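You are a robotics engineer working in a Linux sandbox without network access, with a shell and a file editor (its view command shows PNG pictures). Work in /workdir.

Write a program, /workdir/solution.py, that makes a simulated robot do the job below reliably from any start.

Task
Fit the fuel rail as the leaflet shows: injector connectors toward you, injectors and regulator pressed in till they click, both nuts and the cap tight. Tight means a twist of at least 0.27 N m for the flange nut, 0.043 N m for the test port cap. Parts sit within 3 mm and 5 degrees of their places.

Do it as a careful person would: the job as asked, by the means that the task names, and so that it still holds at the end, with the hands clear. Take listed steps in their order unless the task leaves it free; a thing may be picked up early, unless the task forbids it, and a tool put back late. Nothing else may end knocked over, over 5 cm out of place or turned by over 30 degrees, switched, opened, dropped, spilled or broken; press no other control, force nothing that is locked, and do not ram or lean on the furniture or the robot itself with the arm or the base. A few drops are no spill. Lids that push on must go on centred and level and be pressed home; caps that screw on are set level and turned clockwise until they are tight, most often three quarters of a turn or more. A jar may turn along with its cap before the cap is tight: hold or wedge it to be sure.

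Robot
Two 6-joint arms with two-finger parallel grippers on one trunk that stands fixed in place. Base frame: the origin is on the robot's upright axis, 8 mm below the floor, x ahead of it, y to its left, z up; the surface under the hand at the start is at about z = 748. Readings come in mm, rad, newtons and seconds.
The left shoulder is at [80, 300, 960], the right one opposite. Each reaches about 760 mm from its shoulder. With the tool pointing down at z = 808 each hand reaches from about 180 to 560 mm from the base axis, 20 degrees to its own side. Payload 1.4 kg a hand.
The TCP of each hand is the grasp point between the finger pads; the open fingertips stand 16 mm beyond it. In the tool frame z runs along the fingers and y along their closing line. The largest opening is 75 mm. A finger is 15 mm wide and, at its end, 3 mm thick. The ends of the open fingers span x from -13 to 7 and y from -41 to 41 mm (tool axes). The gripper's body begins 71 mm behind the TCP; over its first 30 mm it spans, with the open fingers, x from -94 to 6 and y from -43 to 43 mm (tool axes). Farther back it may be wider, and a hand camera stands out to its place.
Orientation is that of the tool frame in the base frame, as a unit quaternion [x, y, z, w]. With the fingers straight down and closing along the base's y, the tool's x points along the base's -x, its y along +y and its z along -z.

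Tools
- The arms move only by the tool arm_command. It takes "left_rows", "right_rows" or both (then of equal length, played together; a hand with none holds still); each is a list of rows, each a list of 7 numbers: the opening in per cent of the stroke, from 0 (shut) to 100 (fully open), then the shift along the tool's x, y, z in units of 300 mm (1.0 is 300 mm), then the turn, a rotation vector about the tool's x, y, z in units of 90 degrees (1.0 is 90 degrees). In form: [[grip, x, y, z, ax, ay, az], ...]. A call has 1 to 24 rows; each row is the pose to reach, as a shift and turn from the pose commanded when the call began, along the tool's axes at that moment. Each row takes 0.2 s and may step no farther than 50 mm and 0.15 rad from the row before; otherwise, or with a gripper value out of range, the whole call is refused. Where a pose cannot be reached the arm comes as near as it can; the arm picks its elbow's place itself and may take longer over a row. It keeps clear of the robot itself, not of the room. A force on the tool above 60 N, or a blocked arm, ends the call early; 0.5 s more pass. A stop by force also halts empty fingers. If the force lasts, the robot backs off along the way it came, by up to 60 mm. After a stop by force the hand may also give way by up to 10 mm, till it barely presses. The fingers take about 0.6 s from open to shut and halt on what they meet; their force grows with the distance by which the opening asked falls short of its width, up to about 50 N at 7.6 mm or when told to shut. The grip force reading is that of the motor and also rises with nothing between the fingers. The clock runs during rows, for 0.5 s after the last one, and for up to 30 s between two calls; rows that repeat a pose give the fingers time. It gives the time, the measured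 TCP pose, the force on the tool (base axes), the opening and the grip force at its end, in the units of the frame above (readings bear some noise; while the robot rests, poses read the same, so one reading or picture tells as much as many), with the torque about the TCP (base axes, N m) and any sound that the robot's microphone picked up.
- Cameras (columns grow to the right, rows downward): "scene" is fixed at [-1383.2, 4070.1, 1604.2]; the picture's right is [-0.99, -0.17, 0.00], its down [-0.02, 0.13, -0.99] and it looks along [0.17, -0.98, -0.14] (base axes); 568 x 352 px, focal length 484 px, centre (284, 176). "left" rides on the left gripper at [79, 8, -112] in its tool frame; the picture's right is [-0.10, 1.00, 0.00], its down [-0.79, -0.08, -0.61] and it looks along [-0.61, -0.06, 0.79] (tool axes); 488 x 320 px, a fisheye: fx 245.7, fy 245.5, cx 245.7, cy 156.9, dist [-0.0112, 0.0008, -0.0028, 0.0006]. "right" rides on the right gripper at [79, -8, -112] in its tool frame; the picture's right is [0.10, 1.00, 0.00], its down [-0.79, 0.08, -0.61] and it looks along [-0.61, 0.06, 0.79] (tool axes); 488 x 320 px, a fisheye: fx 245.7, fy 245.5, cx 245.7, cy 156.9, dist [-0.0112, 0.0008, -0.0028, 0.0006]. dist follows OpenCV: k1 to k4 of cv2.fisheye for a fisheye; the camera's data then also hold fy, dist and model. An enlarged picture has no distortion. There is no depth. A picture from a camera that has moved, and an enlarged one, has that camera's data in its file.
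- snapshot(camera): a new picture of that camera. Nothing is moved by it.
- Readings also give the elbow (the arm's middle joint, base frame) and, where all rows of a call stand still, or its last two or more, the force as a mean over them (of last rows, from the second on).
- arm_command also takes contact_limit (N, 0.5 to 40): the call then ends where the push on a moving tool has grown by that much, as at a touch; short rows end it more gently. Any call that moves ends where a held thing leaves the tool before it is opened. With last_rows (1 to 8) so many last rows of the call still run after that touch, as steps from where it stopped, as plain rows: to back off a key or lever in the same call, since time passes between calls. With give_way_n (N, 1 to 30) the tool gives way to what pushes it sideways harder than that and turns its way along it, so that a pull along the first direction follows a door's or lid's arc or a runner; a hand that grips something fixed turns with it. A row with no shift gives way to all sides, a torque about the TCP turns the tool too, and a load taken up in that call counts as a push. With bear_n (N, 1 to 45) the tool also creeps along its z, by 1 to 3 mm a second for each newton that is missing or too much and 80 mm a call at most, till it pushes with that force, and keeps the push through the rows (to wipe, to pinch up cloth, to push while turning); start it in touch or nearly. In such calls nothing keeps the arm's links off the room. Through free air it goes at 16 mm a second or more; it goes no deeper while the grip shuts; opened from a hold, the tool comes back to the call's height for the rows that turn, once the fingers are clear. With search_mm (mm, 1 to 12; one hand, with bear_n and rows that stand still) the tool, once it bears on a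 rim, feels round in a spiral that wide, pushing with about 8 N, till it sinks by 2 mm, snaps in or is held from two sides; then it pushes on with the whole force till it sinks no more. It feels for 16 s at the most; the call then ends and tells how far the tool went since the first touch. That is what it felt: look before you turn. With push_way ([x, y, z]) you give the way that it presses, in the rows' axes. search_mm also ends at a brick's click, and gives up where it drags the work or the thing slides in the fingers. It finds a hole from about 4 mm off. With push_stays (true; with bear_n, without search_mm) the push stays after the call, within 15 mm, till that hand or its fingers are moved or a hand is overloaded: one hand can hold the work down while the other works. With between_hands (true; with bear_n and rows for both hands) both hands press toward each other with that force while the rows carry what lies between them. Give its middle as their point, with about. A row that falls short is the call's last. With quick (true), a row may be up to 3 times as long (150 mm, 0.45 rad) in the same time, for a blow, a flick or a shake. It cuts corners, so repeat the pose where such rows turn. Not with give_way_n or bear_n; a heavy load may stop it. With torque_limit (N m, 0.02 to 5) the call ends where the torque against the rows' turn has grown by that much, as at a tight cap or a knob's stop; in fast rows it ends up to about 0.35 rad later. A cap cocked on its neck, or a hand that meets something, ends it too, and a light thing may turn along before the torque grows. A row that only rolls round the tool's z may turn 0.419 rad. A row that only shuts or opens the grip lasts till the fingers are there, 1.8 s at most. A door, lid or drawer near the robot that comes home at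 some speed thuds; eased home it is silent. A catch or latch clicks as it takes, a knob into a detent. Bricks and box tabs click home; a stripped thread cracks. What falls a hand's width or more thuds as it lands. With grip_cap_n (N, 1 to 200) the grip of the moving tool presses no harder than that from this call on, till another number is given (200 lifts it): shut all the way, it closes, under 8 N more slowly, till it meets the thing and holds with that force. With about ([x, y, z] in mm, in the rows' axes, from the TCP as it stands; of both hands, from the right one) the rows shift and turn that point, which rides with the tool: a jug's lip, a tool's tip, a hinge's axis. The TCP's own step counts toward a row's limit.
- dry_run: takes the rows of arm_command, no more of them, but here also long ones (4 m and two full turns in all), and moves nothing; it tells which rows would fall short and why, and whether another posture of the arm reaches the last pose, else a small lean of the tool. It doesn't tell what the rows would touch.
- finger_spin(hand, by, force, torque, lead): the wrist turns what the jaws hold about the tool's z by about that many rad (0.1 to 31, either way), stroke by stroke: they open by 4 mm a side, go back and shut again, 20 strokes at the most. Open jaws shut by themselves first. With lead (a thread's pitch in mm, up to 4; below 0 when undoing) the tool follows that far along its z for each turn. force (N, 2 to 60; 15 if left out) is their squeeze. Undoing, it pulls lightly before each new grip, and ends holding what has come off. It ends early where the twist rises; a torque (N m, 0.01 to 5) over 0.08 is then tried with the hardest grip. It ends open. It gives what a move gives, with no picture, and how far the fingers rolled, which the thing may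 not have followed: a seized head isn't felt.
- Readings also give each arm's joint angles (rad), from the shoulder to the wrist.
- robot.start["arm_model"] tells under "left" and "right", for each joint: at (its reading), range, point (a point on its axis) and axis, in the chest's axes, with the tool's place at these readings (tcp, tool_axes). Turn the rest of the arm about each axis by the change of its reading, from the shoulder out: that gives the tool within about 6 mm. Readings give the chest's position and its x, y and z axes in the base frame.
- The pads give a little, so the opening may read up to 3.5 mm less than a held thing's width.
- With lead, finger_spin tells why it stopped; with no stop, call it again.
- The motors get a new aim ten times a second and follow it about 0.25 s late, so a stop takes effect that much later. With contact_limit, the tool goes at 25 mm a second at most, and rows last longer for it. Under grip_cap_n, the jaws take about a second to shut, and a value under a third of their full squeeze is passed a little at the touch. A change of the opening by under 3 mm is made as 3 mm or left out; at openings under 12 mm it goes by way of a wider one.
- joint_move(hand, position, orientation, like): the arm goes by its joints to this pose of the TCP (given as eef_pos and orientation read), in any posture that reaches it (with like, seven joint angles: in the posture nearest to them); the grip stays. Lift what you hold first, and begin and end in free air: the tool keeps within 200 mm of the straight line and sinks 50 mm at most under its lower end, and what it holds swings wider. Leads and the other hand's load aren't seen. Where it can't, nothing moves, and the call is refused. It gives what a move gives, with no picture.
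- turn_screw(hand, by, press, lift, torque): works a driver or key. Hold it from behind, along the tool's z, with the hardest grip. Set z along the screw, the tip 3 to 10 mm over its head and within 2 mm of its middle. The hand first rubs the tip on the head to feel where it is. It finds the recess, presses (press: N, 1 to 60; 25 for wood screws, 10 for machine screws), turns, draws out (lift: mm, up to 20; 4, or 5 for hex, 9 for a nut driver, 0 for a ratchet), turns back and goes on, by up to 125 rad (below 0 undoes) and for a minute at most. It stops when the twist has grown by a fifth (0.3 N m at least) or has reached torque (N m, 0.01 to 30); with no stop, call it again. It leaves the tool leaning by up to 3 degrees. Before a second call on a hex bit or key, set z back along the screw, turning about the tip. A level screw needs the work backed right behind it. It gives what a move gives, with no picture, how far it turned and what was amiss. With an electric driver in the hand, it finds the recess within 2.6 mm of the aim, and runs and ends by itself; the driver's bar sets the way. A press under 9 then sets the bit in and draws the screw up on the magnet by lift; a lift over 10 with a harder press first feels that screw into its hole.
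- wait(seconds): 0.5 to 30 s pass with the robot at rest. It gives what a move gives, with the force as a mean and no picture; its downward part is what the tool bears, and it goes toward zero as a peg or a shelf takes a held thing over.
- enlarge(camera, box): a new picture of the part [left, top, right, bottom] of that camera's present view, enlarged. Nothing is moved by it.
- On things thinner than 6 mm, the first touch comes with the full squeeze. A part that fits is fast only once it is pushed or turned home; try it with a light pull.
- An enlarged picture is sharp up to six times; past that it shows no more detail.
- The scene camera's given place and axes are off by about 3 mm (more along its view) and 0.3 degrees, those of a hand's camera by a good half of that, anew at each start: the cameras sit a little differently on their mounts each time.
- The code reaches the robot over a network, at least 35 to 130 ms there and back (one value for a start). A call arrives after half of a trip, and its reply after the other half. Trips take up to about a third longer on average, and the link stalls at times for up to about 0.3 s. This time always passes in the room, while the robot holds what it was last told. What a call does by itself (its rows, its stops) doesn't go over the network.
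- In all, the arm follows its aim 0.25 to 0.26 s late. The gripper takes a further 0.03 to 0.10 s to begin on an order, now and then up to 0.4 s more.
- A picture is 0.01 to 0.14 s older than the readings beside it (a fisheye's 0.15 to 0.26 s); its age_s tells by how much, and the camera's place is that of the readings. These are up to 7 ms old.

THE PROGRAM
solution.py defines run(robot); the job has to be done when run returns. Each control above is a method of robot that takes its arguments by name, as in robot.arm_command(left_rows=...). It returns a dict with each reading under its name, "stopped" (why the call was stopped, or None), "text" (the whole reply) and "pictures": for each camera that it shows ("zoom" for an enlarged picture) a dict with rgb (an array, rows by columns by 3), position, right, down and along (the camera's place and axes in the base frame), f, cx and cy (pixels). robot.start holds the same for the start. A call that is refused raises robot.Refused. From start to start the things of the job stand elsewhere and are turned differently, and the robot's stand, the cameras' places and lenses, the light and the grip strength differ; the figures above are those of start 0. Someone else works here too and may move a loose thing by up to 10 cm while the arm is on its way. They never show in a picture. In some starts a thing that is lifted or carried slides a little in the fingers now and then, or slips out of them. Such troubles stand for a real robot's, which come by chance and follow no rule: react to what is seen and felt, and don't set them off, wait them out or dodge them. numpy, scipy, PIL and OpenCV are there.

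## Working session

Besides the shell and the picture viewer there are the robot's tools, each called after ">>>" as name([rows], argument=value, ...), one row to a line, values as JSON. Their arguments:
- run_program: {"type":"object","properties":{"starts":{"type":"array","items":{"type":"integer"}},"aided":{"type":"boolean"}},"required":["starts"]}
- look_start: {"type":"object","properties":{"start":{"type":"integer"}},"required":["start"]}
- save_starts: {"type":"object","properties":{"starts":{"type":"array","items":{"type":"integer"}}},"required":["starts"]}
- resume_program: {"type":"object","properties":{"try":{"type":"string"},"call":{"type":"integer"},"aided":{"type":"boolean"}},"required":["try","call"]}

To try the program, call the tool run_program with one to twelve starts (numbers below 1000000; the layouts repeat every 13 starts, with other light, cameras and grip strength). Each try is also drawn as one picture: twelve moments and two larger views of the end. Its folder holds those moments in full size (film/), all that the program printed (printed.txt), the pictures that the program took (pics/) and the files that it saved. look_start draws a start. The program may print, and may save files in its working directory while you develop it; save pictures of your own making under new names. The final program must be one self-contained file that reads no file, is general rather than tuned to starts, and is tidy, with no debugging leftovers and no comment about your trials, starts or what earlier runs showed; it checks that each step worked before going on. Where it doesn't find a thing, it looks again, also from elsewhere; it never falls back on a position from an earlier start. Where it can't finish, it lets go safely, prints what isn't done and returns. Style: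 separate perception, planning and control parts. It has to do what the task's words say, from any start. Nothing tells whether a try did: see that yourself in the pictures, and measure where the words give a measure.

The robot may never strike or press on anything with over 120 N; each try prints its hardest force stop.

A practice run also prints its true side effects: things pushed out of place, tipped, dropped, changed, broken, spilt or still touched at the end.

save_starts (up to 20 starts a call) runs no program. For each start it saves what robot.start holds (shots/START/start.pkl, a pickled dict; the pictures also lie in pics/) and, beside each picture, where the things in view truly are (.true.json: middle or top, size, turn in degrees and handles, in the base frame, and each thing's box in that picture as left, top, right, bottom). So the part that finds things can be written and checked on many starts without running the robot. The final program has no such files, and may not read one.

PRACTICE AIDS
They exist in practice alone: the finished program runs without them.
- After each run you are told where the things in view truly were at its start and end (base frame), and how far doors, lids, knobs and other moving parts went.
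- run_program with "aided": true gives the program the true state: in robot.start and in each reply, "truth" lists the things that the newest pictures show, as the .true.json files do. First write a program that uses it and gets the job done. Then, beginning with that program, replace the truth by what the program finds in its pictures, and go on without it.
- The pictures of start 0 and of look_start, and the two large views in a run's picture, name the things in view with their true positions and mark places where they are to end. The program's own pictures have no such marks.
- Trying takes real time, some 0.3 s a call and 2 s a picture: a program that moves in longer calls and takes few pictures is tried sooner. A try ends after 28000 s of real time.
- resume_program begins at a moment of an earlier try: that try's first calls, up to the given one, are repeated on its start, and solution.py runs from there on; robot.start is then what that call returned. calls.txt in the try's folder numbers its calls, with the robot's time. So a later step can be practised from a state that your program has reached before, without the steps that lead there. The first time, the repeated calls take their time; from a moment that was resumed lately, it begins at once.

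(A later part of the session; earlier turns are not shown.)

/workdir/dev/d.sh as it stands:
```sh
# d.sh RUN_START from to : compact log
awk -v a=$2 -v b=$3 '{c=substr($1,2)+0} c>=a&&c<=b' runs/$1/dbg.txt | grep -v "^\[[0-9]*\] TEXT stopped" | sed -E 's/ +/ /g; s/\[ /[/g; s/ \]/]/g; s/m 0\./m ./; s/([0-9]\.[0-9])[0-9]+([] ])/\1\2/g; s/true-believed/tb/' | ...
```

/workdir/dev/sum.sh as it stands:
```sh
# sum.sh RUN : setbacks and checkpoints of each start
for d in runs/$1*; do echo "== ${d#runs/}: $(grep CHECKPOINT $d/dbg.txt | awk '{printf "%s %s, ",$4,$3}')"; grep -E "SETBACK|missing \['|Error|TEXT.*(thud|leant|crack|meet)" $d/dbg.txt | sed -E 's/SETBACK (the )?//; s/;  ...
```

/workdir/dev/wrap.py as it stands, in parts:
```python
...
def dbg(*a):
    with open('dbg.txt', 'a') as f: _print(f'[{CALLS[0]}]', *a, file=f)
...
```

>>> run_program(starts=[65,66,67,68,69,70,71,72,73,74,75,76], aided=true)

```text
start 65: the program ran to its end; ended at 3916 s after 1678 calls; force stops 0; side effects: none; picture: runs/055_start65/film.png
truly, at the start (base frame, mm): injector seal middle [384.0, 270.0, 783.0], turned -88.0 degrees; injector seal middle [448.0, 273.0, 783.0], turned -88.0 degrees; injector seal middle [512.0, 275.0, 783.0], turned -88.0 degrees; injector seal middle [576.0, 277.0, 783.0], turned -88.0 degrees; fuel rail middle [411.0, -49.0, 773.0], turned -85.0 degrees; rail spacer middle [414.0, -302.0, 783.0], turned -87.0 degrees; rail spacer middle [478.0, -300.0, 783.0], turned -87.0 degrees; green injector middle [503.0, 384.0, 759.0], turned 46.0 degrees; green injector middle [664.0, 382.0, 759.0], turned 112.0 degrees; green injector middle [683.0, 211.0, 759.0], turned -64.0 degrees; flange nut middle [417.0, -371.0, 774.0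], turned -87.0 degrees; flange nut middle [481.0, -368.0, 774.0], turned -87.0 degrees; pressure regulator middle [384.0, -466.0, 768.0], turned 94.0 degrees; test port cap middle [550.0, -365.0, 778.0], turned -87.0 degrees; injector block middle [482.0, 236.0, 763.0], turned -88.0 degrees; rail parts block middle [511.0, -332.0, 763.0], turned -87.0 degrees
truly, at the end (base frame, mm): injector seal middle [530.0, -188.0, 824.0], turned -149.0 degrees; injector seal middle [520.0, 84.0, 824.0], turned -178.0 degrees; injector seal middle [527.0, -98.0, 824.0], turned -102.0 degrees; injector seal middle [524.0, -7.0, 824.0], turned -72.0 degrees; fuel rail middle [548.0, -40.0, 900.0], turned -88.0 degrees; green injector middle [521.0, -189.0, 850.0], turned -88.0 degrees; green injector middle [518.0, -98.0, 850.0], turned -87.0 degrees; green injector middle [511.0, 83.0, 850.0], turned -86.0 degrees; green injector middle [514.0, -7.0, 850.0], turned -90.0 degrees; flange nut middle [573.0, -141.0, 899.0], turned 91.0 degrees; flange nut middle [566.0, 40.0, 899.0], turned 99.0 degrees; pressure regulator middle [368.0, 0.0, 768.0], turned -179.0 degrees; test port cap middle [520.0, 108.0, 923.0], turned 119.0 degrees; nut driver middle [555.0, -497.0, 826.0], turned -67.0 degrees; rail parts block middle [511.0, -332.0, 763.0], turned -87.0 degrees; nut driver stand middle [555.0, -497.0, 767.0], turned -66.0 degrees
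UNDONE ['1 regulator']

start 66: the program ran to its end; ended at 2609 s after 1136 calls; force stops 0; side effects: none; picture: runs/055_start66/film.png
truly, at the start (base frame, mm): injector seal middle [285.0, 106.0, 771.0], turned -85.0 degrees; injector seal middle [347.0, 111.0, 771.0], turned -85.0 degrees; injector seal middle [408.0, 117.0, 771.0], turned -85.0 degrees; injector seal middle [469.0, 122.0, 771.0], turned -85.0 degrees; fuel rail middle [313.0, -208.0, 762.0], turned -79.0 degrees; rail spacer middle [261.0, -496.0, 772.0], turned -88.0 degrees; rail spacer middle [322.0, -494.0, 772.0], turned -88.0 degrees; green injector middle [448.0, -65.0, 757.0], turned 136.0 degrees; green injector middle [248.0, 157.0, 749.0], turned -57.0 degrees; green injector middle [554.0, -199.0, 754.0], turned 13.0 degrees; green injector middle [525.0, 128.0, 749.0], turned 170.0 degrees; flange nut middle [263.0, -562.0, 763.0], turned -88.0 degrees; flange nut middle [325.0, -560.0, 763.0], turned -88.0 degrees; pressure regulator middle [576.0, -414.0, 757.0], turned -35.0 degrees; test port cap middle [391.0, -557.0, 767.0], turned -88.0 degrees; injector block middle [380.0, 78.0, 752.0], turned -85.0 degrees
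truly, at the end (base frame, mm): injector seal middle [415.0, -296.0, 811.0], turned -49.0 degrees; injector seal middle [412.0, -383.0, 811.0], turned 11.0 degrees; injector seal middle [418.0, -209.0, 811.0], turned -168.0 degrees; injector seal middle [422.0, -122.0, 811.0], turned -153.0 degrees; fuel rail middle [439.0, -242.0, 883.0], turned -93.0 degrees; rail spacer middle [457.0, -342.0, 861.0], turned -123.0 degrees; rail spacer middle [463.0, -168.0, 861.0], turned -33.0 degrees; green injector middle [403.0, -383.0, 836.0], turned -92.0 degrees; green injector middle [406.0, -296.0, 836.0], turned -93.0 degrees; green injector middle [413.0, -122.0, 836.0], turned -91.0 degrees; green injector middle [410.0, -209.0, 836.0], turned -91.0 degrees; flange nut middle [456.0, -342.0, 882.0], turned -166.0 degrees; flange nut middle [463.0, -167.0, 882.0], turned 22.0 degrees; pressure regulator middle [410.0, -406.0, 921.0], turned -138.0 degrees; test port cap middle [424.0, -99.0, 906.0], turned -110.0 degrees; rail parts block middle [354.0, -526.0, 753.0], turned -88.0 degrees
UNDONE []

start 67: the program ran to its end; ended at 3108 s after 1339 calls; force stops 0; side effects: none; picture: runs/055_start67/film.png
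truly, at the start (base frame, mm): injector seal middle [534.0, 360.0, 763.0], turned -77.0 degrees; injector seal middle [588.0, 372.0, 763.0], turned -77.0 degrees; injector seal middle [643.0, 384.0, 763.0], turned -77.0 degrees; injector seal middle [698.0, 396.0, 763.0], turned -77.0 degrees; fuel rail middle [373.0, 100.0, 755.0], turned -91.0 degrees; rail spacer middle [360.0, -251.0, 764.0], turned -93.0 degrees; rail spacer middle [416.0, -254.0, 764.0], turned -93.0 degrees; green injector middle [463.0, 378.0, 743.0], turned 165.0 degrees; green injector middle [578.0, 92.0, 776.0], turned 178.0 degrees; flange nut middle [357.0, -311.0, 756.0], turned -93.0 degrees; flange nut middle [413.0, -314.0, 756.0], turned -93.0 degrees; pressure regulator middle [495.0, -158.0, 758.0], turned 164.0 degrees; test port cap middle [474.0, -317.0, 760.0], turned -93.0 degrees; rail parts block middle [443.0, -285.0, 747.0], turned -93.0 degrees; nut driver middle [417.0, -436.0, 802.0], turned -93.0 degrees
truly, at the end (base frame, mm): injector seal middle [501.0, -112.0, 800.0], turned -110.0 degrees; injector seal middle [521.0, 126.0, 800.0], turned -6.0 degrees; injector seal middle [514.0, 47.0, 800.0], turned -51.0 degrees; injector seal middle [508.0, -32.0, 800.0], turned -80.0 degrees; fuel rail middle [531.0, 16.0, 866.0], turned -95.0 degrees; rail spacer middle [544.0, -76.0, 846.0], turned -103.0 degrees; rail spacer middle [557.0, 83.0, 846.0], turned -79.0 degrees; green injector middle [493.0, -110.0, 823.0], turned -97.0 degrees; green injector middle [513.0, 127.0, 823.0], turned -93.0 degrees; green injector middle [506.0, 48.0, 823.0], turned -93.0 degrees; green injector middle [500.0, -31.0, 823.0], turned -95.0 degrees; flange nut middle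 [543.0, -75.0, 865.0], turned -3.0 degrees; flange nut middle [557.0, 84.0, 865.0], turned 21.0 degrees; pressure regulator middle [499.0, -133.0, 900.0], turned 144.0 degrees; test port cap middle [522.0, 147.0, 887.0], turned -121.0 degrees; nut driver middle [417.0, -436.0, 802.0], turned -92.0 degrees
UNDONE []

start 68: the program ran to its end; ended at 2798 s after 1234 calls; force stops 0; side effects: none; picture: runs/055_start68/film.png
truly, at the start (base frame, mm): injector seal middle [431.0, 233.0, 763.0], turned -67.0 degrees; injector seal middle [486.0, 257.0, 763.0], turned -67.0 degrees; injector seal middle [541.0, 280.0, 763.0], turned -67.0 degrees; injector seal middle [596.0, 304.0, 763.0], turned -67.0 degrees; fuel rail middle [395.0, -80.0, 754.0], turned -95.0 degrees; rail spacer middle [344.0, -320.0, 764.0], turned -91.0 degrees; rail spacer middle [404.0, -322.0, 764.0], turned -91.0 degrees; green injector middle [570.0, 87.0, 750.0], turned -110.0 degrees; green injector middle [666.0, 279.0, 741.0], turned -153.0 degrees; green injector middle [286.0, 256.0, 741.0], turned 178.0 degrees; green injector middle [514.0, 332.0, 741.0], turned -13.0 degrees; flange nut middle [343.0, -384.0, 755.0], turned -91.0 degrees; flange nut middle [403.0, -385.0, 755.0], turned -91.0 degrees; pressure regulator middle [469.0, -327.0, 767.0], turned -91.0 degrees; test port cap middle [467.0, -387.0, 759.0], turned -91.0 degrees; rail parts block middle [433.0, -354.0, 745.0], turned -91.0 degrees
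truly, at the end (base frame, mm): injector seal middle [492.0, -210.0, 802.0], turned -75.0 degrees; injector seal middle [491.0, -125.0, 802.0], turned -149.0 degrees; injector seal middle [489.0, 44.0, 802.0], turned -60.0 degrees; injector seal middle [490.0, -41.0, 802.0], turned -149.0 degrees; fuel rail middle [511.0, -73.0, 872.0], turned -89.0 degrees; rail spacer middle [531.0, 2.0, 851.0], turned -163.0 degrees; green injector middle [483.0, -125.0, 826.0], turned -92.0 degrees; green injector middle [482.0, -41.0, 826.0], turned -89.0 degrees; green injector middle [484.0, -211.0, 826.0], turned -87.0 degrees; green injector middle [480.0, 44.0, 826.0], turned -91.0 degrees; flange nut middle [533.0, -167.0, 871.0], turned 38.0 degrees; flange nut middle [531.0, 2.0, 871.0], turned 50.0 degrees; pressure regulator middle [492.0, -233.0, 909.0], turned -62.0 degrees; test port cap middle [489.0, 65.0, 894.0], turned 67.0 degrees; nut driver middle [465.0, -521.0, 804.0], turned -88.0 degrees; rail parts block middle [433.0, -354.0, 745.0], turned -91.0 degrees
UNDONE []

start 69: the program ran to its end; ended at 2209 s after 792 calls; force stops 0; side effects: none; picture: runs/055_start69/film.png
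truly, at the start (base frame, mm): injector seal middle [388.0, 308.0, 780.0], turned -90.0 degrees; injector seal middle [452.0, 308.0, 780.0], turned -90.0 degrees; injector seal middle [516.0, 309.0, 780.0], turned -90.0 degrees; injector seal middle [581.0, 309.0, 780.0], turned -90.0 degrees; fuel rail middle [409.0, -25.0, 770.0], turned -91.0 degrees; rail spacer middle [393.0, -276.0, 780.0], turned -90.0 degrees; rail spacer middle [457.0, -275.0, 780.0], turned -90.0 degrees; green injector middle [312.0, 210.0, 756.0], turned 156.0 degrees; green injector middle [487.0, 400.0, 756.0], turned -41.0 degrees; flange nut middle [394.0, -344.0, 771.0], turned -90.0 degrees; flange nut middle [458.0, -343.0, 771.0], turned -90.0 degrees; pressure regulator middle [580.0, -206.0, 774.0], turned -41.0 degrees; test port cap middle [527.0, -343.0, 775.0], turned -90.0 degrees; rail parts block middle [489.0, -309.0, 760.0], turned -90.0 degrees; nut driver middle [462.0, -475.0, 823.0], turned -104.0 degrees; nut driver stand middle [462.0, -475.0, 764.0], turned -104.0 degrees
truly, at the end (base frame, mm): injector seal middle [420.0, 224.0, 780.0], turned -96.0 degrees; injector seal middle [519.0, 118.0, 821.0], turned 150.0 degrees; injector seal middle [521.0, -65.0, 821.0], turned -134.0 degrees; injector seal middle [519.0, 27.0, 821.0], turned -119.0 degrees; fuel rail middle [409.0, -25.0, 770.0], turned -91.0 degrees; rail spacer middle [393.0, -276.0, 780.0], turned -90.0 degrees; rail spacer middle [457.0, -275.0, 780.0], turned -90.0 degrees; green injector middle [312.0, 210.0, 756.0], turned 156.0 degrees; green injector middle [680.0, 119.0, 756.0], turned -19.0 degrees; green injector middle [487.0, 400.0, 756.0], turned -41.0 degrees; green injector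 middle [667.0, -249.0, 756.0], turned 139.0 degrees; flange nut middle [394.0, -344.0, 771.0], turned -90.0 degrees; flange nut middle [458.0, -343.0, 771.0], turned -90.0 degrees; pressure regulator middle [326.0, -8.0, 765.0], turned 150.0 degrees; test port cap middle [527.0, -343.0, 775.0], turned -90.0 degrees; nut driver middle [462.0, -475.0, 823.0], turned -104.0 degrees
UNDONE ['1 seal', '4 injector', '2 spacer', '1 rail', '2 nut', '1 cap', '1 regulator']

start 70: the program ran to its end; ended at 2025 s after 808 calls; force stops 0; side effects: none; picture: runs/055_start70/film.png
truly, at the start (base frame, mm): injector seal middle [417.0, 251.0, 761.0], turned -79.0 degrees; injector seal middle [472.0, 262.0, 761.0], turned -79.0 degrees; injector seal middle [527.0, 272.0, 761.0], turned -79.0 degrees; injector seal middle [582.0, 283.0, 761.0], turned -79.0 degrees; fuel rail middle [459.0, -45.0, 753.0], turned 91.0 degrees; rail spacer middle [502.0, -302.0, 762.0], turned -92.0 degrees; rail spacer middle [558.0, -304.0, 762.0], turned -92.0 degrees; green injector middle [376.0, -55.0, 741.0], turned -61.0 degrees; green injector middle [698.0, 284.0, 741.0], turned 1.0 degrees; green injector middle [446.0, 343.0, 741.0], turned -48.0 degrees; flange nut middle [499.0, -361.0, 754.0], turned -92.0 degrees; flange nut middle [555.0, -364.0, 754.0], turned -92.0 degrees; pressure regulator middle [610.0, -255.0, 748.0], turned -105.0 degrees; test port cap middle [616.0, -366.0, 758.0], turned -92.0 degrees; nut driver middle [513.0, -484.0, 800.0], turned -79.0 degrees; nut driver stand middle [513.0, -484.0, 747.0], turned -79.0 degrees
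truly, at the end (base frame, mm): injector seal middle [570.0, -155.0, 798.0], turned -101.0 degrees; injector seal middle [560.0, 83.0, 798.0], turned -103.0 degrees; injector seal middle [566.0, -75.0, 798.0], turned -88.0 degrees; injector seal middle [563.0, 4.0, 798.0], turned -86.0 degrees; fuel rail middle [459.0, -45.0, 753.0], turned 91.0 degrees; rail spacer middle [606.0, -113.0, 843.0], turned -86.0 degrees; rail spacer middle [600.0, 45.0, 843.0], turned -43.0 degrees; green injector middle [552.0, 83.0, 820.0], turned -86.0 degrees; green injector middle [555.0, 3.0, 820.0], turned -86.0 degrees; green injector middle [558.0, -76.0, 820.0], turned -86.0 degrees; green injector middle [561.0, -155.0, 820.0], turned -88.0 degrees; flange nut middle [500.0, -360.0, 754.0], turned -93.0 degrees; flange nut middle [556.0, -363.0, 754.0], turned -93.0 degrees; pressure regulator middle [378.0, 19.0, 748.0], turned -121.0 degrees; test port cap middle [616.0, -366.0, 758.0], turned -94.0 degrees; nut driver middle [513.0, -484.0, 800.0], turned -78.0 degrees
UNDONE ['1 rail', '2 nut', '1 cap', '1 regulator']

start 71: the program ran to its end; ended at 2805 s after 1267 calls; force stops 0; side effects: none; picture: runs/055_start71/film.png
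truly, at the start (base frame, mm): injector seal middle [431.0, 266.0, 778.0], turned -93.0 degrees; injector seal middle [488.0, 263.0, 778.0], turned -93.0 degrees; fuel rail middle [352.0, -77.0, 769.0], turned -94.0 degrees; rail spacer middle [446.0, -305.0, 778.0], turned -100.0 degrees; rail spacer middle [502.0, -315.0, 778.0], turned -100.0 degrees; green injector middle [454.0, 41.0, 758.0], turned -153.0 degrees; green injector middle [505.0, 120.0, 765.0], turned 82.0 degrees; green injector middle [525.0, 345.0, 757.0], turned 69.0 degrees; flange nut middle [435.0, -365.0, 770.0], turned -100.0 degrees; flange nut middle [491.0, -375.0, 770.0], turned -100.0 degrees; pressure regulator middle [668.0, -125.0, 765.0], turned -58.0 degrees; test port cap middle [552.0, -385.0, 774.0], turned -100.0 degrees; injector block middle [514.0, 228.0, 760.0], turned -93.0 degrees
truly, at the end (base frame, mm): injector seal middle [514.0, -185.0, 815.0], turned -95.0 degrees; injector seal middle [520.0, -105.0, 815.0], turned -141.0 degrees; injector seal middle [531.0, 56.0, 815.0], turned -124.0 degrees; injector seal middle [526.0, -25.0, 815.0], turned -134.0 degrees; fuel rail middle [543.0, -56.0, 882.0], turned -94.0 degrees; rail spacer middle [568.0, 13.0, 861.0], turned -109.0 degrees; green injector middle [518.0, -24.0, 838.0], turned -94.0 degrees; green injector middle [506.0, -185.0, 838.0], turned -96.0 degrees; green injector middle [523.0, 57.0, 838.0], turned -92.0 degrees; green injector middle [512.0, -104.0, 838.0], turned -94.0 degrees; flange nut middle [556.0, -148.0, 881.0], turned 103.0 degrees; flange nut middle [568.0, 13.0, 881.0], turned 87.0 degrees; pressure regulator middle [512.0, -208.0, 917.0], turned -83.0 degrees; test port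 cap middle [532.0, 77.0, 903.0], turned 70.0 degrees; nut driver middle [467.0, -515.0, 817.0], turned -130.0 degrees; nut driver stand middle [467.0, -515.0, 764.0], turned -130.0 degrees
UNDONE []

start 72: the program ran to its end; ended at 2999 s after 1095 calls; force stops 0; side effects: none; picture: runs/055_start72/film.png
truly, at the start (base frame, mm): injector seal middle [378.0, 291.0, 772.0], turned -85.0 degrees; injector seal middle [437.0, 296.0, 772.0], turned -85.0 degrees; injector seal middle [496.0, 302.0, 772.0], turned -85.0 degrees; injector seal middle [555.0, 307.0, 772.0], turned -85.0 degrees; fuel rail middle [414.0, -12.0, 763.0], turned -80.0 degrees; rail spacer middle [407.0, -294.0, 772.0], turned -82.0 degrees; rail spacer middle [466.0, -285.0, 772.0], turned -82.0 degrees; green injector middle [521.0, 185.0, 750.0], turned 98.0 degrees; green injector middle [658.0, 174.0, 750.0], turned -90.0 degrees; green injector middle [489.0, 361.0, 750.0], turned -148.0 degrees; green injector middle [383.0, 386.0, 750.0], turned 117.0 degrees; flange nut middle [416.0, -356.0, 764.0], turned -82.0 degrees; flange nut middle [475.0, -348.0, 764.0], turned -82.0 degrees; pressure regulator middle [679.0, -117.0, 758.0], turned 39.0 degrees; test port cap middle [538.0, -339.0, 768.0], turned -82.0 degrees; injector block middle [469.0, 264.0, 754.0], turned -85.0 degrees
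truly, at the end (base frame, mm): injector seal middle [542.0, -146.0, 810.0], turned -69.0 degrees; injector seal middle [474.0, 241.0, 772.0], turned -92.0 degrees; injector seal middle [534.0, -63.0, 812.0], turned -26.0 degrees; injector seal middle [528.0, 20.0, 810.0], turned -53.0 degrees; fuel rail middle [414.0, -12.0, 763.0], turned -80.0 degrees; rail spacer middle [407.0, -294.0, 772.0], turned -82.0 degrees; rail spacer middle [466.0, -285.0, 772.0], turned -82.0 degrees; green injector middle [521.0, 185.0, 750.0], turned 98.0 degrees; green injector middle [409.0, 236.0, 777.0], turned -180.0 degrees; green injector middle [489.0, 361.0, 750.0], turned -148.0 degrees; green injector middle [383.0, 386.0, 750.0], turned 117.0 degrees; flange nut middle [416.0, -356.0, 764.0], turned -82.0 degrees; flange nut middle [475.0, -348.0, 764.0], turned -82.0 degrees; pressure regulator middle [722.0, -181.0, 759.0], turned -177.0 degrees; test port cap middle [538.0, -339.0, 768.0], turned -82.0 degrees; nut driver middle [548.0, -473.0, 812.0], turned -88.0 degrees
UNDONE ['1 seal', '4 injector', '2 spacer', '1 rail', '2 nut', '1 cap', '1 regulator']

start 73: the program ran to its end; ended at 2952 s after 1306 calls; force stops 0; side effects: none; picture: runs/055_start73/film.png
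truly, at the start (base frame, mm): injector seal middle [392.0, 172.0, 771.0], turned -92.0 degrees; injector seal middle [449.0, 171.0, 771.0], turned -92.0 degrees; injector seal middle [506.0, 169.0, 771.0], turned -92.0 degrees; injector seal middle [563.0, 168.0, 771.0], turned -92.0 degrees; fuel rail middle [374.0, -123.0, 762.0], turned -100.0 degrees; rail spacer middle [349.0, -365.0, 771.0], turned -93.0 degrees; rail spacer middle [406.0, -368.0, 771.0], turned -93.0 degrees; green injector middle [604.0, 50.0, 750.0], turned 105.0 degrees; green injector middle [430.0, 260.0, 750.0], turned 162.0 degrees; green injector middle [634.0, 229.0, 750.0], turned 112.0 degrees; flange nut middle [346.0, -426.0, 763.0], turned -93.0 degrees; flange nut middle [403.0, -428.0, 763.0], turned -93.0 degrees; pressure regulator middle [467.0, -374.0, 774.0], turned -93.0 degrees; test port cap middle [465.0, -431.0, 767.0], turned -93.0 degrees; rail parts block middle [433.0, -399.0, 754.0], turned -93.0 degrees; injector block middle [476.0, 137.0, 753.0], turned -92.0 degrees
truly, at the end (base frame, mm): injector seal middle [502.0, -275.0, 808.0], turned -91.0 degrees; injector seal middle [504.0, -195.0, 808.0], turned -166.0 degrees; injector seal middle [506.0, -114.0, 808.0], turned -166.0 degrees; injector seal middle [508.0, -33.0, 808.0], turned -165.0 degrees; fuel rail middle [525.0, -145.0, 875.0], turned -91.0 degrees; rail spacer middle [544.0, -236.0, 854.0], turned -8.0 degrees; rail spacer middle [547.0, -75.0, 854.0], turned -121.0 degrees; green injector middle [496.0, -194.0, 831.0], turned -94.0 degrees; green injector middle [494.0, -275.0, 831.0], turned -90.0 degrees; green injector middle [501.0, -33.0, 831.0], turned -91.0 degrees; green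 injector middle [498.0, -114.0, 831.0], turned -89.0 degrees; flange nut middle [543.0, -236.0, 874.0], turned 2.0 degrees; flange nut middle [547.0, -75.0, 874.0], turned 46.0 degrees; pressure regulator middle [501.0, -297.0, 909.0], turned -123.0 degrees; test port cap middle [508.0, -12.0, 896.0], turned -21.0 degrees; rail parts block middle [433.0, -399.0, 754.0], turned -92.0 degrees
UNDONE []

start 74: the program ran to its end; ended at 2711 s after 1164 calls; force stops 0; side effects: none; picture: runs/055_start74/film.png
truly, at the start (base frame, mm): injector seal middle [334.0, 389.0, 765.0], turned -104.0 degrees; injector seal middle [389.0, 375.0, 765.0], turned -104.0 degrees; injector seal middle [444.0, 362.0, 765.0], turned -104.0 degrees; injector seal middle [498.0, 348.0, 765.0], turned -104.0 degrees; fuel rail middle [358.0, 47.0, 757.0], turned -83.0 degrees; rail spacer middle [445.0, -245.0, 766.0], turned -84.0 degrees; rail spacer middle [501.0, -240.0, 766.0], turned -84.0 degrees; green injector middle [290.0, 457.0, 744.0], turned -164.0 degrees; green injector middle [483.0, 238.0, 745.0], turned 84.0 degrees; green injector middle [353.0, 495.0, 744.0], turned 126.0 degrees; flange nut middle [451.0, -305.0, 758.0], turned -84.0 degrees; flange nut middle [507.0, -300.0, 758.0], turned -84.0 degrees; pressure regulator middle [596.0, -174.0, 752.0], turned -105.0 degrees; test port cap middle [568.0, -293.0, 761.0], turned -84.0 degrees; injector block middle [408.0, 336.0, 748.0], turned -104.0 degrees; rail parts block middle [533.0, -267.0, 748.0], turned -84.0 degrees
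truly, at the end (base frame, mm): injector seal middle [462.0, 152.0, 802.0], turned -39.0 degrees; injector seal middle [458.0, 108.0, 753.0], turned -112.0 degrees; injector seal middle [485.0, -86.0, 802.0], turned -159.0 degrees; injector seal middle [478.0, -7.0, 802.0], turned -160.0 degrees; fuel rail middle [358.0, 47.0, 757.0], turned -83.0 degrees; rail spacer middle [445.0, -245.0, 766.0], turned -84.0 degrees; rail spacer middle [501.0, -240.0, 766.0], turned -84.0 degrees; green injector middle [463.0, 72.0, 825.0], turned -86.0 degrees; green injector middle [470.0, -8.0, 825.0], turned -84.0 degrees; green injector middle [478.0, -87.0, 825.0], turned -86.0 degrees; green injector middle [487.0, 115.0, 770.0], turned -167.0 degrees; flange nut middle [451.0, -305.0, 758.0], turned -84.0 degrees; flange nut middle [507.0, -300.0, 758.0], turned -84.0 degrees; pressure regulator middle [596.0, -174.0, 752.0], turned -105.0 degrees; test port cap middle [568.0, -293.0, 761.0], turned -84.0 degrees; nut driver middle [465.0, -422.0, 804.0], turned -124.0 degrees
UNDONE ['1 injector', '2 spacer', '1 rail', '2 nut', '1 cap', '1 regulator']

start 75: the program ran to its end; ended at 2428 s after 1108 calls; force stops 0; side effects: none; picture: runs/055_start75/film.png
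truly, at the start (base frame, mm): injector seal middle [372.0, 353.0, 765.0], turned -92.0 degrees; injector seal middle [436.0, 351.0, 765.0], turned -92.0 degrees; injector seal middle [500.0, 350.0, 765.0], turned -92.0 degrees; injector seal middle [564.0, 348.0, 765.0], turned -92.0 degrees; fuel rail middle [378.0, -21.0, 756.0], turned -89.0 degrees; rail spacer middle [372.0, -288.0, 766.0], turned -85.0 degrees; rail spacer middle [436.0, -282.0, 766.0], turned -85.0 degrees; green injector middle [429.0, 67.0, 747.0], turned -176.0 degrees; green injector middle [650.0, 144.0, 744.0], turned 18.0 degrees; green injector middle [290.0, 253.0, 742.0], turned 158.0 degrees; green injector middle [491.0, 221.0, 742.0], turned 67.0 degrees; flange nut middle [379.0, -356.0, 757.0], turned -85.0 degrees; flange nut middle [442.0, -350.0, 757.0], turned -85.0 degrees; pressure regulator middle [444.0, -74.0, 759.0], turned 90.0 degrees; test port cap middle [512.0, -344.0, 761.0], turned -85.0 degrees; injector block middle [467.0, 313.0, 745.0], turned -92.0 degrees
truly, at the end (base frame, mm): injector seal middle [505.0, -164.0, 807.0], turned -104.0 degrees; injector seal middle [499.0, 108.0, 807.0], turned 152.0 degrees; injector seal middle [503.0, -74.0, 807.0], turned -119.0 degrees; injector seal middle [501.0, 17.0, 807.0], turned -179.0 degrees; fuel rail middle [525.0, -17.0, 882.0], turned -89.0 degrees; rail spacer middle [550.0, -119.0, 859.0], turned -76.0 degrees; rail spacer middle [545.0, 63.0, 859.0], turned -11.0 degrees; green injector middle [490.0, 107.0, 833.0], turned -87.0 degrees; green injector middle [492.0, 16.0, 833.0], turned -87.0 degrees; green injector middle [497.0, -165.0, 833.0], turned -88.0 degrees; green injector middle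 [494.0, -74.0, 833.0], turned -88.0 degrees; flange nut middle [549.0, -118.0, 881.0], turned 147.0 degrees; flange nut middle [545.0, 63.0, 881.0], turned 142.0 degrees; pressure regulator middle [506.0, -190.0, 921.0], turned -74.0 degrees; test port cap middle [498.0, 131.0, 906.0], turned 10.0 degrees; nut driver middle [526.0, -487.0, 809.0], turned -92.0 degrees
UNDONE []

start 76: the program ran to its end; ended at 2565 s after 1129 calls; force stops 0; side effects: none; picture: runs/055_start76/film.png
truly, at the start (base frame, mm): injector seal middle [364.0, 364.0, 773.0], turned -89.0 degrees; injector seal middle [422.0, 365.0, 773.0], turned -89.0 degrees; injector seal middle [480.0, 366.0, 773.0], turned -89.0 degrees; injector seal middle [539.0, 368.0, 773.0], turned -89.0 degrees; fuel rail middle [409.0, 11.0, 764.0], turned -73.0 degrees; rail spacer middle [444.0, -248.0, 774.0], turned -92.0 degrees; rail spacer middle [502.0, -251.0, 774.0], turned -92.0 degrees; green injector middle [477.0, 254.0, 752.0], turned 60.0 degrees; green injector middle [635.0, 368.0, 752.0], turned -139.0 degrees; flange nut middle [441.0, -310.0, 765.0], turned -92.0 degrees; flange nut middle [499.0, -313.0, 765.0], turned -92.0 degrees; pressure regulator middle [596.0, -147.0, 768.0], turned 142.0 degrees; test port cap middle [562.0, -315.0, 769.0], turned -92.0 degrees; rail parts block middle [530.0, -283.0, 756.0], turned -92.0 degrees; nut driver middle [622.0, -448.0, 813.0], turned -58.0 degrees; nut driver stand middle [622.0, -448.0, 759.0], turned -58.0 degrees
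truly, at the end (base frame, mm): injector seal middle [522.0, 136.0, 811.0], turned -11.0 degrees; injector seal middle [538.0, -110.0, 811.0], turned -116.0 degrees; injector seal middle [528.0, 54.0, 811.0], turned -143.0 degrees; injector seal middle [533.0, -28.0, 811.0], turned -104.0 degrees; fuel rail middle [550.0, 25.0, 879.0], turned -86.0 degrees; rail spacer middle [566.0, 99.0, 858.0], turned -50.0 degrees; rail spacer middle [576.0, -66.0, 858.0], turned -70.0 degrees; green injector middle [514.0, 137.0, 835.0], turned -89.0 degrees; green injector middle [525.0, -29.0, 835.0], turned -86.0 degrees; green injector middle [519.0, 54.0, 835.0], turned -86.0 degrees; green injector middle [530.0, -111.0, 835.0], turned -86.0 degrees; flange nut middle [565.0, 98.0, 878.0], turned 179.0 degrees; flange nut middle [576.0, -66.0, 878.0], turned -173.0 degrees; pressure regulator middle [540.0, -133.0, 915.0], turned -40.0 degrees; test port cap middle [521.0, 158.0, 901.0], turned 73.0 degrees; injector block middle [452.0, 332.0, 755.0], turned -89.0 degrees
UNDONE []
```

```bash
cd /workdir; cat > dev/sb.sh <<'E'
# sb.sh RUN : setbacks and checkpoints
for d in runs/$1_*; do echo "== ${d##*start}: $(grep -E "SETBACK|CHECKPOINT|CRASH|Error" $d/dbg.txt | sed -E 's/^\[([0-9]+)\] CHECKPOINT [0-9]+ ([a-z]{3}).*/<\2 \1>/; s/^\[([0-9]+)\] SETBACK (the )?/\1:/; s/ is not / !/; s/there is no way to bring the (.*) to its place/noway \1/; s/in the hand as it was taken/inhand/; s/ arm was stopped: / stop /; s/ the / /g' | cut -c1-42 | tr '\n' ';')"; done
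E
bash dev/sb.sh 055
```

```text
== 65: <sur 193>;193:noway injector;<lai 379>;524:manifold !where it was;<sea 540>;<inj 783>;<spa 830>;<rai 863>;939:left stop stopped in row 3 (left hand);1204:right stop stopped in row 3 (right ha;<nut 1306>;<cap 1401>;1429:regulator has not clicked;1450:regulator has not clicked;1471:regulator has not clicked;1507:regulator has not clicked;1528:regulator has not clicked;1549:regulator has not clicked;1585:regulator has not clicked;1606:regulator has not clicked;1627:regulator has not clicked;1663:regulator has not clicked;<reg 1665>;
== 66: <sur 125>;<lai 126>;<sea 267>;503:injector !where it was put;<inj 542>;<spa 593>;<rai 626>;696:right stop stopped in row 3 (right han;847:right stop stopped in row 3 (right han;<nut 985>;<cap 1080>;<reg 1130>;
== 67: <sur 146>;154:left arm cannot reach there;159:noway injector;<lai 261>;<sea 403>;562:left stop stopped in row 7 (left hand);<inj 638>;<spa 685>;<rai 724>;809:left stop stopped in row 3 (left hand);990:right stop stopped in row 3 (right han;<nut 1104>;<cap 1209>;1254:regulator has not clicked;1275:regulator has not clicked;1295:regulator has not clicked;<reg 1335>;
== 68: <sur 140>;<lai 157>;<sea 308>;555:injector !inhand;<inj 612>;<spa 668>;<rai 701>;948:right stop stopped in row 3 (right han;<nut 1086>;<cap 1198>;<reg 1230>;
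== 69: <sur 133>;148:noway injector;<lai 283>;386:seal !where it was;<sea 787>;
== 70: <sur 141>;157:noway injector;295:driver !inhand;318:driver !inhand;320:driver !inhand;322:driver !inhand;<lai 359>;<sea 496>;682:injector !where it was;<inj 737>;<spa 783>;783:noway rail;785:noway rail;787:noway rail;789:noway rail;791:noway rail;793:noway rail;795:noway rail;797:noway rail;799:noway rail;801:noway rail;<rai 804>;
== 71: <sur 134>;141:regulator !where it was;151:regulator !where it was;161:regulator !where it was;<lai 237>;<sea 408>;<inj 660>;<spa 711>;<rai 745>;793:left stop stopped in row 3 (left hand);<nut 1138>;<cap 1233>;<reg 1263>;
== 72: <sur 133>;158:regulator !where it was;163:noway regulator;<lai 233>;300:seal !where it was;633:noway seal;646:seal cannot be pushed;648:seal cannot be pushed;650:seal cannot be pushed;652:seal cannot be pushed;674:noway seal;688:seal cannot be pushed;690:seal cannot be pushed;692:seal cannot be pushed;694:seal cannot be pushed;712:noway seal;<sea 1091>;
== 73: <sur 129>;134:injector !where it was;141:injector !where it was;146:noway injector;<lai 258>;<sea 409>;<inj 678>;<spa 726>;<rai 758>;1058:right stop stopped in row 3 (right ha;<nut 1125>;<cap 1229>;1255:regulator has not clicked;1276:regulator has not clicked;<reg 1302>;
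== 74: <sur 135>;<lai 136>;<sea 276>;455:injector !where it was put;480:noway injector;494:injector cannot be pushed;496:injector cannot be pushed;498:injector cannot be pushed;500:injector cannot be pushed;546:driver does not go in;619:noway injector;632:injector cannot be pushed;634:injector cannot be pushed;636:injector cannot be pushed;638:injector cannot be pushed;656:noway injector;670:injector cannot be pushed;672:injector cannot be pushed;674:injector cannot be pushed;676:injector cannot be pushed;694:noway injector;709:injector cannot be pushed;711:injector cannot be pushed;713:injector cannot be pushed;715:injector cannot be pushed;750:noway injector;764:injector cannot be pushed;766:injector cannot be pushed;768:injector cannot be pushed;770:injector cannot be pushed;788:noway injector;802:injector cannot be pushed;804:injector cannot be pushed;806:injector cannot be pushed;808:injector cannot be pushed;826:noway injector;840:injector cannot be pushed;842:injector cannot be pushed;844:injector cannot be pushed;846:injector cannot be pushed;874:noway injector;888:injector cannot be pushed;890:injector cannot be pushed;892:injector cannot be pushed;894:injector cannot be pushed;912:noway injector;928:injector cannot be pushed;930:injector cannot be pushed;932:injector cannot be pushed;934:injector cannot be pushed;952:noway injector;966:injector cannot be pushed;968:injector cannot be pushed;970:injector cannot be pushed;971:injector cannot be pushed;1008:driver !inhand;1050:driver does not go in;1092:driver does not go in;1123:noway injector;1137:injector cannot be pushed;1139:injector cannot be pushed;1141:injector cannot be pushed;1142:injector cannot be pushed;<inj 1160>;
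== 75: <sur 124>;<lai 125>;132:left stop stopped in row 3 (left hand);<sea 277>;<inj 512>;<spa 562>;<rai 595>;640:left stop stopped in row 3 (left hand);<nut 974>;<cap 1072>;<reg 1104>;
== 76: <sur 137>;<lai 155>;<sea 295>;<inj 534>;<spa 581>;<rai 616>;<nut 977>;<cap 1077>;<reg 1125>;
```

```bash
cd /workdir && bash dev/d.sh 055_start65 1401 1432 | grep -v "see \|wider"; for s in 67 73 66 68 71 75 76; do echo == $s; c=$(grep "CHECKPOINT.*cap" runs/055_start$s/dbg.txt | awk '{print $3}'); bash dev/d.sh 055_start$s $c 9999 | grep -E "plan|press|TEXT|RESULT|lowered" | tail -$([ $s = 67 ] && echo 14 || echo 3); done
```

```text
[1401] CHECKPOINT 1401 cap cpu 642
[1401] plan regulator 1.9 Rw34@0,37(20/0>70/0)
[1405] room 9.0 0.1 [-3.4 -1.5 3.9]
[1408] at grip [-0.8 0.3 0.4] [-0.1 0.5 2.7]
[1409] gripped 33.3 34.2 [-2.3 0.6 -0.6] [-2.1 0.6 0.1]
[1418] at 6 [-0.1 -0.5 5.5] [-0.2 0.5 -0.] [0.8 0.1 2.]
[1420] sight [0.7 -0.9 5.8] regulator tb [-1.0 0.3 1.6] yaw 154 tilt 0
[1421] at -3.5 [0.6 -0.1 -4.1] [0.0 0.2 -0.0] [0.8 -0.2 1.9]
[1422] at -7.0 [1.2 -1.8 -4.5] [-0.2 -0.4 -0.6] [-1.9 0.6 4.2]
[1423] lowered [1.8 -3.2 5.8] [-10.3 2.7 10.1]
[1424] press 14 [0.2 -0.4 2.7 -0.8 -1.0 -0.2] [-16.4 4.1 20.3] 33.3
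[1425] press 20 [0.4 1.9 -3.1 -0.5 -0.4 0.5] [-12.6 0.9 18.7] 33.3
[1426] press 27 [-0.4 1.8 -8.0 -0.8 -0.0 0.8] [-13.7 2.8 20.] 33.3
[1427] press 35 [-1.0 2.5 -11.5 -1.0 0.4 1.3] [-14.6 1. 28.5] 33.3
[1428] press 36 [-0.4 2.8 -11.0 -1.0 0.5 1.3] [-16.9 1. 28.] 33.3
[1429] SETBACK the regulator has not clicked
[1430] plan regulator 1.8 Rw34@0,37(20/1>70/0)
== 67
[1289] lowered [0.9 0.0 1.2] [-0.9 -1.2 2.3]
[1290] press 14 [1.2 -0.2 -2.5 0.1 0.1 -0.5] [-5.4 -2.4 15.] 27.8
[1291] press 20 [1.1 0.1 -3.8 0.3 0.3 -0.7] [-8.6 -4.1 19.2] 27.8
[1292] press 27 [0.3 -0.3 -7.7 0.2 0.8 -0.9] [-7.2 -2.3 23.5] 27.8
[1293] press 35 [-1.9 -1.2 -13.0 0.0 1.7 -1.3] [-8.1 -4.7 27.9] 27.8
[1294] press 37 [-1.7 -1.4 -13.4 -0.0 2.2 -1.5] [-10.5 -4.6 29.3] 27.8
[1303] plan regulator 1.7 Lw34@1,37(24/0>50/0)
[1324] lowered [0.7 -0.7 1.4] [-0.7 -0.3 2.1]
[1325] press 14 [1.0 -0.0 -3.2 0.3 -0.0 -0.] [-8.7 8.4 13.9] 27.8
[1326] press 20 [1.3 0.4 -5.6 0.4 -0.4 -0.1] [-8. 5.4 22.2] 27.8
[1327] press 27 [0.2 1.9 -14.3 1.4 0.1 -0.3] [-6.8 5.4 25.5] 27.8
[1328] TEXT None ['heard: snap']
[1328] press 31 [-0.1 2.1 -17.6 1.6 0.2 -0.6] [-6.8 6.1 26.5] 27.8
[1334] RESULT 0.8 mm .1 deg regulator tb [4.5 -1.4 -0.7] yaw 144 tilt 0
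== 73
[1295] TEXT None ['heard: snap']
[1295] press 44 [-2.8 -0.3 -11.2 -0.1 1.5 -0.0] [-3.7 -0.3 34.2] 28.9
[1301] RESULT 0.9 mm .5 deg regulator tb [0.5 0.3 0.0] yaw -123 tilt 0
== 66
[1123] TEXT None ['heard: snap']
[1123] press 20 [1.0 -1.7 -3.8 -0.1 -0.0 -0.6] [-6.6 1.3 20.6] 30.4
[1129] RESULT 0.5 mm .2 deg regulator tb [-0.4 1.4 0.6] yaw -138 tilt 0
== 68
[1223] TEXT None ['heard: snap']
[1223] press 44 [-2.8 -0.4 -11.4 -0.1 1.3 0.1] [1. -0.3 37.4] 31.0
[1229] RESULT 1.4 mm .5 deg regulator tb [2.7 -3.1 1.5] yaw -62 tilt 0
== 71
[1256] TEXT None ['heard: snap']
[1256] press 14 [0.7 -0.8 -3.5 -0.1 0.1 -0.3] [-3.4 -0.4 14.1] 28.9
[1262] RESULT 0.6 mm .3 deg regulator tb [6.2 -4.5 1.0] yaw -83 tilt 0
== 75
[1097] TEXT None ['heard: snap']
[1097] press 14 [0.2 0.2 -3.1 0.1 0.0 -0.0] [-6.8 -1. 15.] 32.2
[1103] RESULT 0.4 mm .7 deg regulator tb [-0.1 -6.1 0.5] yaw -74 tilt 0
== 76
[1118] TEXT None ['heard: snap']
[1118] press 14 [-0.3 0.1 -3.4 0.0 0.0 0.1] [-5.7 -2.8 13.2] 29.0
[1124] RESULT 0.6 mm .2 deg regulator tb [0.7 -2.4 0.9] yaw -40 tilt 0
```

```bash
cd /workdir && grep -h "TEXT stopped" runs/0[345]*/dbg.txt | sed -E 's/^\[[0-9]+\] //; s/row [0-9]+/row N/; s/[0-9.]+ (mm|N)/X \1/g; s/\[.*//' | cut -c1-200| sort | uniq -c | sort -rn | head; grep -i -B3 "blocked" runs/0[345]*/dbg.txt | cut -c1-220 | head -12; grep -n "def sag" -B1 -A5 src/*.py; grep -n "^class Kinematics" -A22 src/*.py | cut -d- -f3-
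```

```text
     41 TEXT stopped in row N (left hand): the held thing left the tool; the commanded pose is now the measured one 
     33 TEXT stopped in row N (right hand): the held thing left the tool; the commanded pose is now the measured one 
      8 TEXT stopped in row N (right hand): the force on the tool passed its limit at X N (the readings are from after the stop); the commanded pose is now the measured one 
      2 TEXT stopped in row N (left hand): the force on the tool passed its limit at X N (the readings are from after the stop); the commanded pose is now the measured one 
      1 TEXT stopped in row N (right hand): the arm was blocked; the commanded pose is now the measured one 
runs/033_start22/dbg.txt-[260]   press 14 [-0.75  5.43  3.32] [-1.61  3.31  2.9   2.15 -0.05  0.39] [-1.35 -1.54 16.19] 11.7
runs/033_start22/dbg.txt-[261]   press 20 [-0.1   5.47  0.96] [-1.14  3.37  0.55  2.14 -0.2   0.39] [-3.57 -1.71 23.24] 11.7
runs/033_start22/dbg.txt-[262]   press 27 [ 4.1   8.58 -5.42] [ 1.89  6.94 -5.75  1.78 -1.16  0.75] [-3.27  3.58 22.99] 11.7
runs/033_start22/dbg.txt:[263] TEXT stopped in row 3 (right hand): the arm was blocked; the commanded pose is now the measured one ['stops so far: 1', 'stopped in row 3 (right hand): the arm was blocked; the commanded po
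--
runs/033_start22/dbg.txt-    self._send(np.array([self._lead(path[row], preloads[row]) for row in rows]), openings[rows], options)
runs/033_start22/dbg.txt-  File "solution.py", line 1964, in _send
runs/033_start22/dbg.txt-    raise Setback(f'the {self.side} arm was stopped: {reply["stopped"] or "out of reach"}')
runs/033_start22/dbg.txt:<run_path>.Setback: the right arm was stopped: stopped in row 3 (right hand): the arm was blocked; the commanded pose is now the measured one
src/a_geometry.py-209-
src/a_geometry.py:210:    def sag(self, q):
src/a_geometry.py-211-        """By how many mm the tool gives way to each newton from below."""
src/a_geometry.py-212-        return self.jacobian(q)[..., 2, :] ** 2 @ (1 / self.STIFFNESS)
src/a_geometry.py-213-
src/a_geometry.py-214-    def solve(self, tool):
src/a_geometry.py-215-        """Joint angles for tool poses, and how far they keep from the limits (< 0: no reach)."""
src/a_geometry.py:170:class Kinematics:
    """Closed-form kinematics of one arm; both arms use the same signs of the angles."""

    OFFSET, UPPER, WRIST, STRETCH = 20.0, 264.0, 74.0, 512.0
    FORE = np.array([245.0, 0.0, 60.0])
    TOOL = np.array([44.0, 0.0, 166.3])
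    TOOL_AXES = np.array([[0, 0, 1.0], [0, 1, 0], [-1, 0, 0]])
    STIFFNESS = np.array([320.0, 320.0, 320.0, 40.0, 12.5, 12.5]) * 1000    # N mm per rad
    LIMITS = np.array([[-2.58, 2.58], [-1.536, 2.059], [-1.536, 1.484],
                       [-1.536, 1.536], [-1.536, 1.536], [-2.059, 2.059]])

    def __init__(self, side):
        self.sign = 1 if side == 'left' else -1
        self.base = np.array([60.0, 300.0 * self.sign, 960.0])

    def chain(self, q):
        """Tool pose, a point on each joint's axis, and each joint's axis."""
        q = np.asarray(q, float)
        column = rot(2, q[..., 0])
        upper = column @ rot(1, q[..., 1])
        fore = upper @ rot(1, q[..., 2])
        wrist = fore @ rot(1, q[..., 3])
        hand = wrist @ rot(2, q[..., 4])
```

```bash
cd /workdir && grep -n "def regulator_shape" -A14 src/c_things.py | cut -d- -f2-; grep -n "def seal_shape" -A12 src/c_things.py | cut -d- -f2-; sed -n 3,30p src/c_things.py; for d in runs/055_* runs/052_*; do echo -n "${d##*start}: "; grep -A1 "heard: .*snap" $d/dbg.txt | grep -v "^--" | awk '/snap/{n=gsub("snap","")} !/snap/{printf "%s%s ", ($2=="press"?$3:substr($2,1,3)), (n>1?"x" n:"")}'; echo; done
```

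```text
109:def regulator_shape():
    shape = Shape()
    shape.lathe(ORIGIN, Z, [(0, 0, ''), (4.5, 0, 'o|'), (6.4, 3.2, '|'), (6.4, SPIGOT, 'o'), (10.6, SPIGOT, '|'),
                            (17.2, 16.2, 'o|'), (17.2, 25.8, 'o'), (19.8, 25.8, 'o|'), (19.8, 29.1, 'o'),
                            (17.1, 29.1, 'o|'), (17.1, 39.8, '|'), (13.9, 44.2, 'o'), (2.3, 44.2, '|'),
                            (2.3, 53.1, ''), (3.1, 53.1, '|'), (2.1, 57.2, 'o'), (0, 57.2, '')])
    for radius, low, high in ((6.4, 0, SPIGOT), (13, SPIGOT, 44.2), (17.2, 16, 40.5), (19.8, 25.8, 29.1),
                              (3, 44.2, 57.2)):
        shape.rod(ORIGIN, Z, radius, low, high)
    return shape


def injector_shape():
    """Its connector points along -x."""
    shape = Shape()

ORIGIN = np.zeros(3)
PITCH = 91.0
BOSS_Y = PITCH * np.array([1.5, 0.5, -0.5, -1.5])
BOSS_TOP, SEAL_FLOOR = 71.1, 66.1
STUD_X, STUD_Y, POST_TOP, STUD_TOP = 45.2, (PITCH, -PITCH), 110.9, 154.5
PLATE = ((-65.6, -202.2, 0), (130.7, 202.2, 6))
SEAL_HEIGHT, SPACER_HEIGHT, NUT_HEIGHT, CAP_HEIGHT = 10.9, 27.2, 9.0, 17.0
NOZZLE, INJECTOR_HEIGHT, SPIGOT = 19.3, 78.9, 11.9
BAR_SIDE, BAR_LOW, BAR_TOP, TAB_LOW, TAB_TOP = 10.75, 14.9, 34.2, 16.0, 19.2
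PORT_Y, PORT_FOOT, PORT_TOP = 160.6, 39.7, 48.7
SOCKET_Y, SOCKET_TOP = -160.9, 47.0
BLOCK_PITCH, BLOCK_HALF = 64.2, (133.7, 69.5)
SEAL_BLOCK_TOP, PARTS_BLOCK_TOP, STAND_TOP = 28.6, 21.3, 36.5
DRIVER_DEPTH, DRIVER_NOSE = 27.8, 10.3
SEAL_SPOTS = [(BLOCK_PITCH * k, 37.3, SEAL_BLOCK_TOP) for k in (-1.5, -0.5, 0.5, 1.5)]
INJECTOR_HOLES = [(BLOCK_PITCH * k, -26.8, SEAL_BLOCK_TOP) for k in (-1.5, -0.5, 0.5, 1.5)]
SPACER_SPOTS = [(BLOCK_PITCH * k, 34.5, PARTS_BLOCK_TOP) for k in (-1.5, -0.5)]
NUT_SPOTS = [(BLOCK_PITCH * k, -34.5, PARTS_BLOCK_TOP) for k in (-1.5, -0.5)]
CAP_SPOT, REGULATOR_HOLE = (37.0, -35.0, PARTS_BLOCK_TOP), (36.1, 30.6, PARTS_BLOCK_TOP)
RAIL_SEAT = POST_TOP + SPACER_HEIGHT - TAB_LOW
SEATS = {
    'seal': [(0, y, SEAL_FLOOR) for y in BOSS_Y],
    'injector': [(0, y, SEAL_FLOOR + SEAL_HEIGHT - NOZZLE) for y in BOSS_Y],
    'spacer': [(STUD_X, y, POST_TOP) for y in STUD_Y],
    'rail': [(0, 0, RAIL_SEAT)],
    'nut': [(STUD_X, y, RAIL_SEAT + TAB_TOP) for y in STUD_Y],
    'cap': [(0, PORT_Y, RAIL_SEAT + PORT_FOOT)],
65: TEX 35 TEX 35 TEX 35 TEX 35 
66: TEX 14 TEX 14 TEX 14 TEX 14 TEX 20 
67: TEX 20 TEX 20 TEX 35 TEX 20 TEX 31 
68: TEX 35 TEX 27 TEX 35 TEX 20 TEX 20 TEX 44 
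69: 
70: TEX 14 TEX 14 TEX 14 TEX 20 
71: TEX 44 TEX 35 TEX 44 TEX 20 TEX 14 
72: 
73: TEX 35 TEX 27 TEX 27 TEX 35 TEX 44 
74: TEX 14 TEX 14 TEX 14 
75: TEX 14 TEX 14 TEX 14 TEX 14 TEX 14 
76: TEX 14 TEX 14 TEX low TEX 20 TEX 14 
40: TEX 20 TEX 14 TEX 35 TEX 35 TEX 14 
41: TEX 14 TEX 14 TEX 14 TEX 20 
42: TEX 44 TEX 27 TEX 35 TEX 35 TEX 14 
45: 
46: TEX 14 TEX 20 TEX 14 TEX 14 
47: 
48: TEX 14 TEX 14 TEX 14 
49: 
50: TEX 20 TEX 14 TEX low TEX 14 TEX 20 
51: TEX 20 TEX 35 TEX 35 TEX 14 TEX 14 
53: TEX 14 TEX 14 TEX 14 TEX 14 TEX 20 
54: TEX 14 TEX 14 TEX 14 
```

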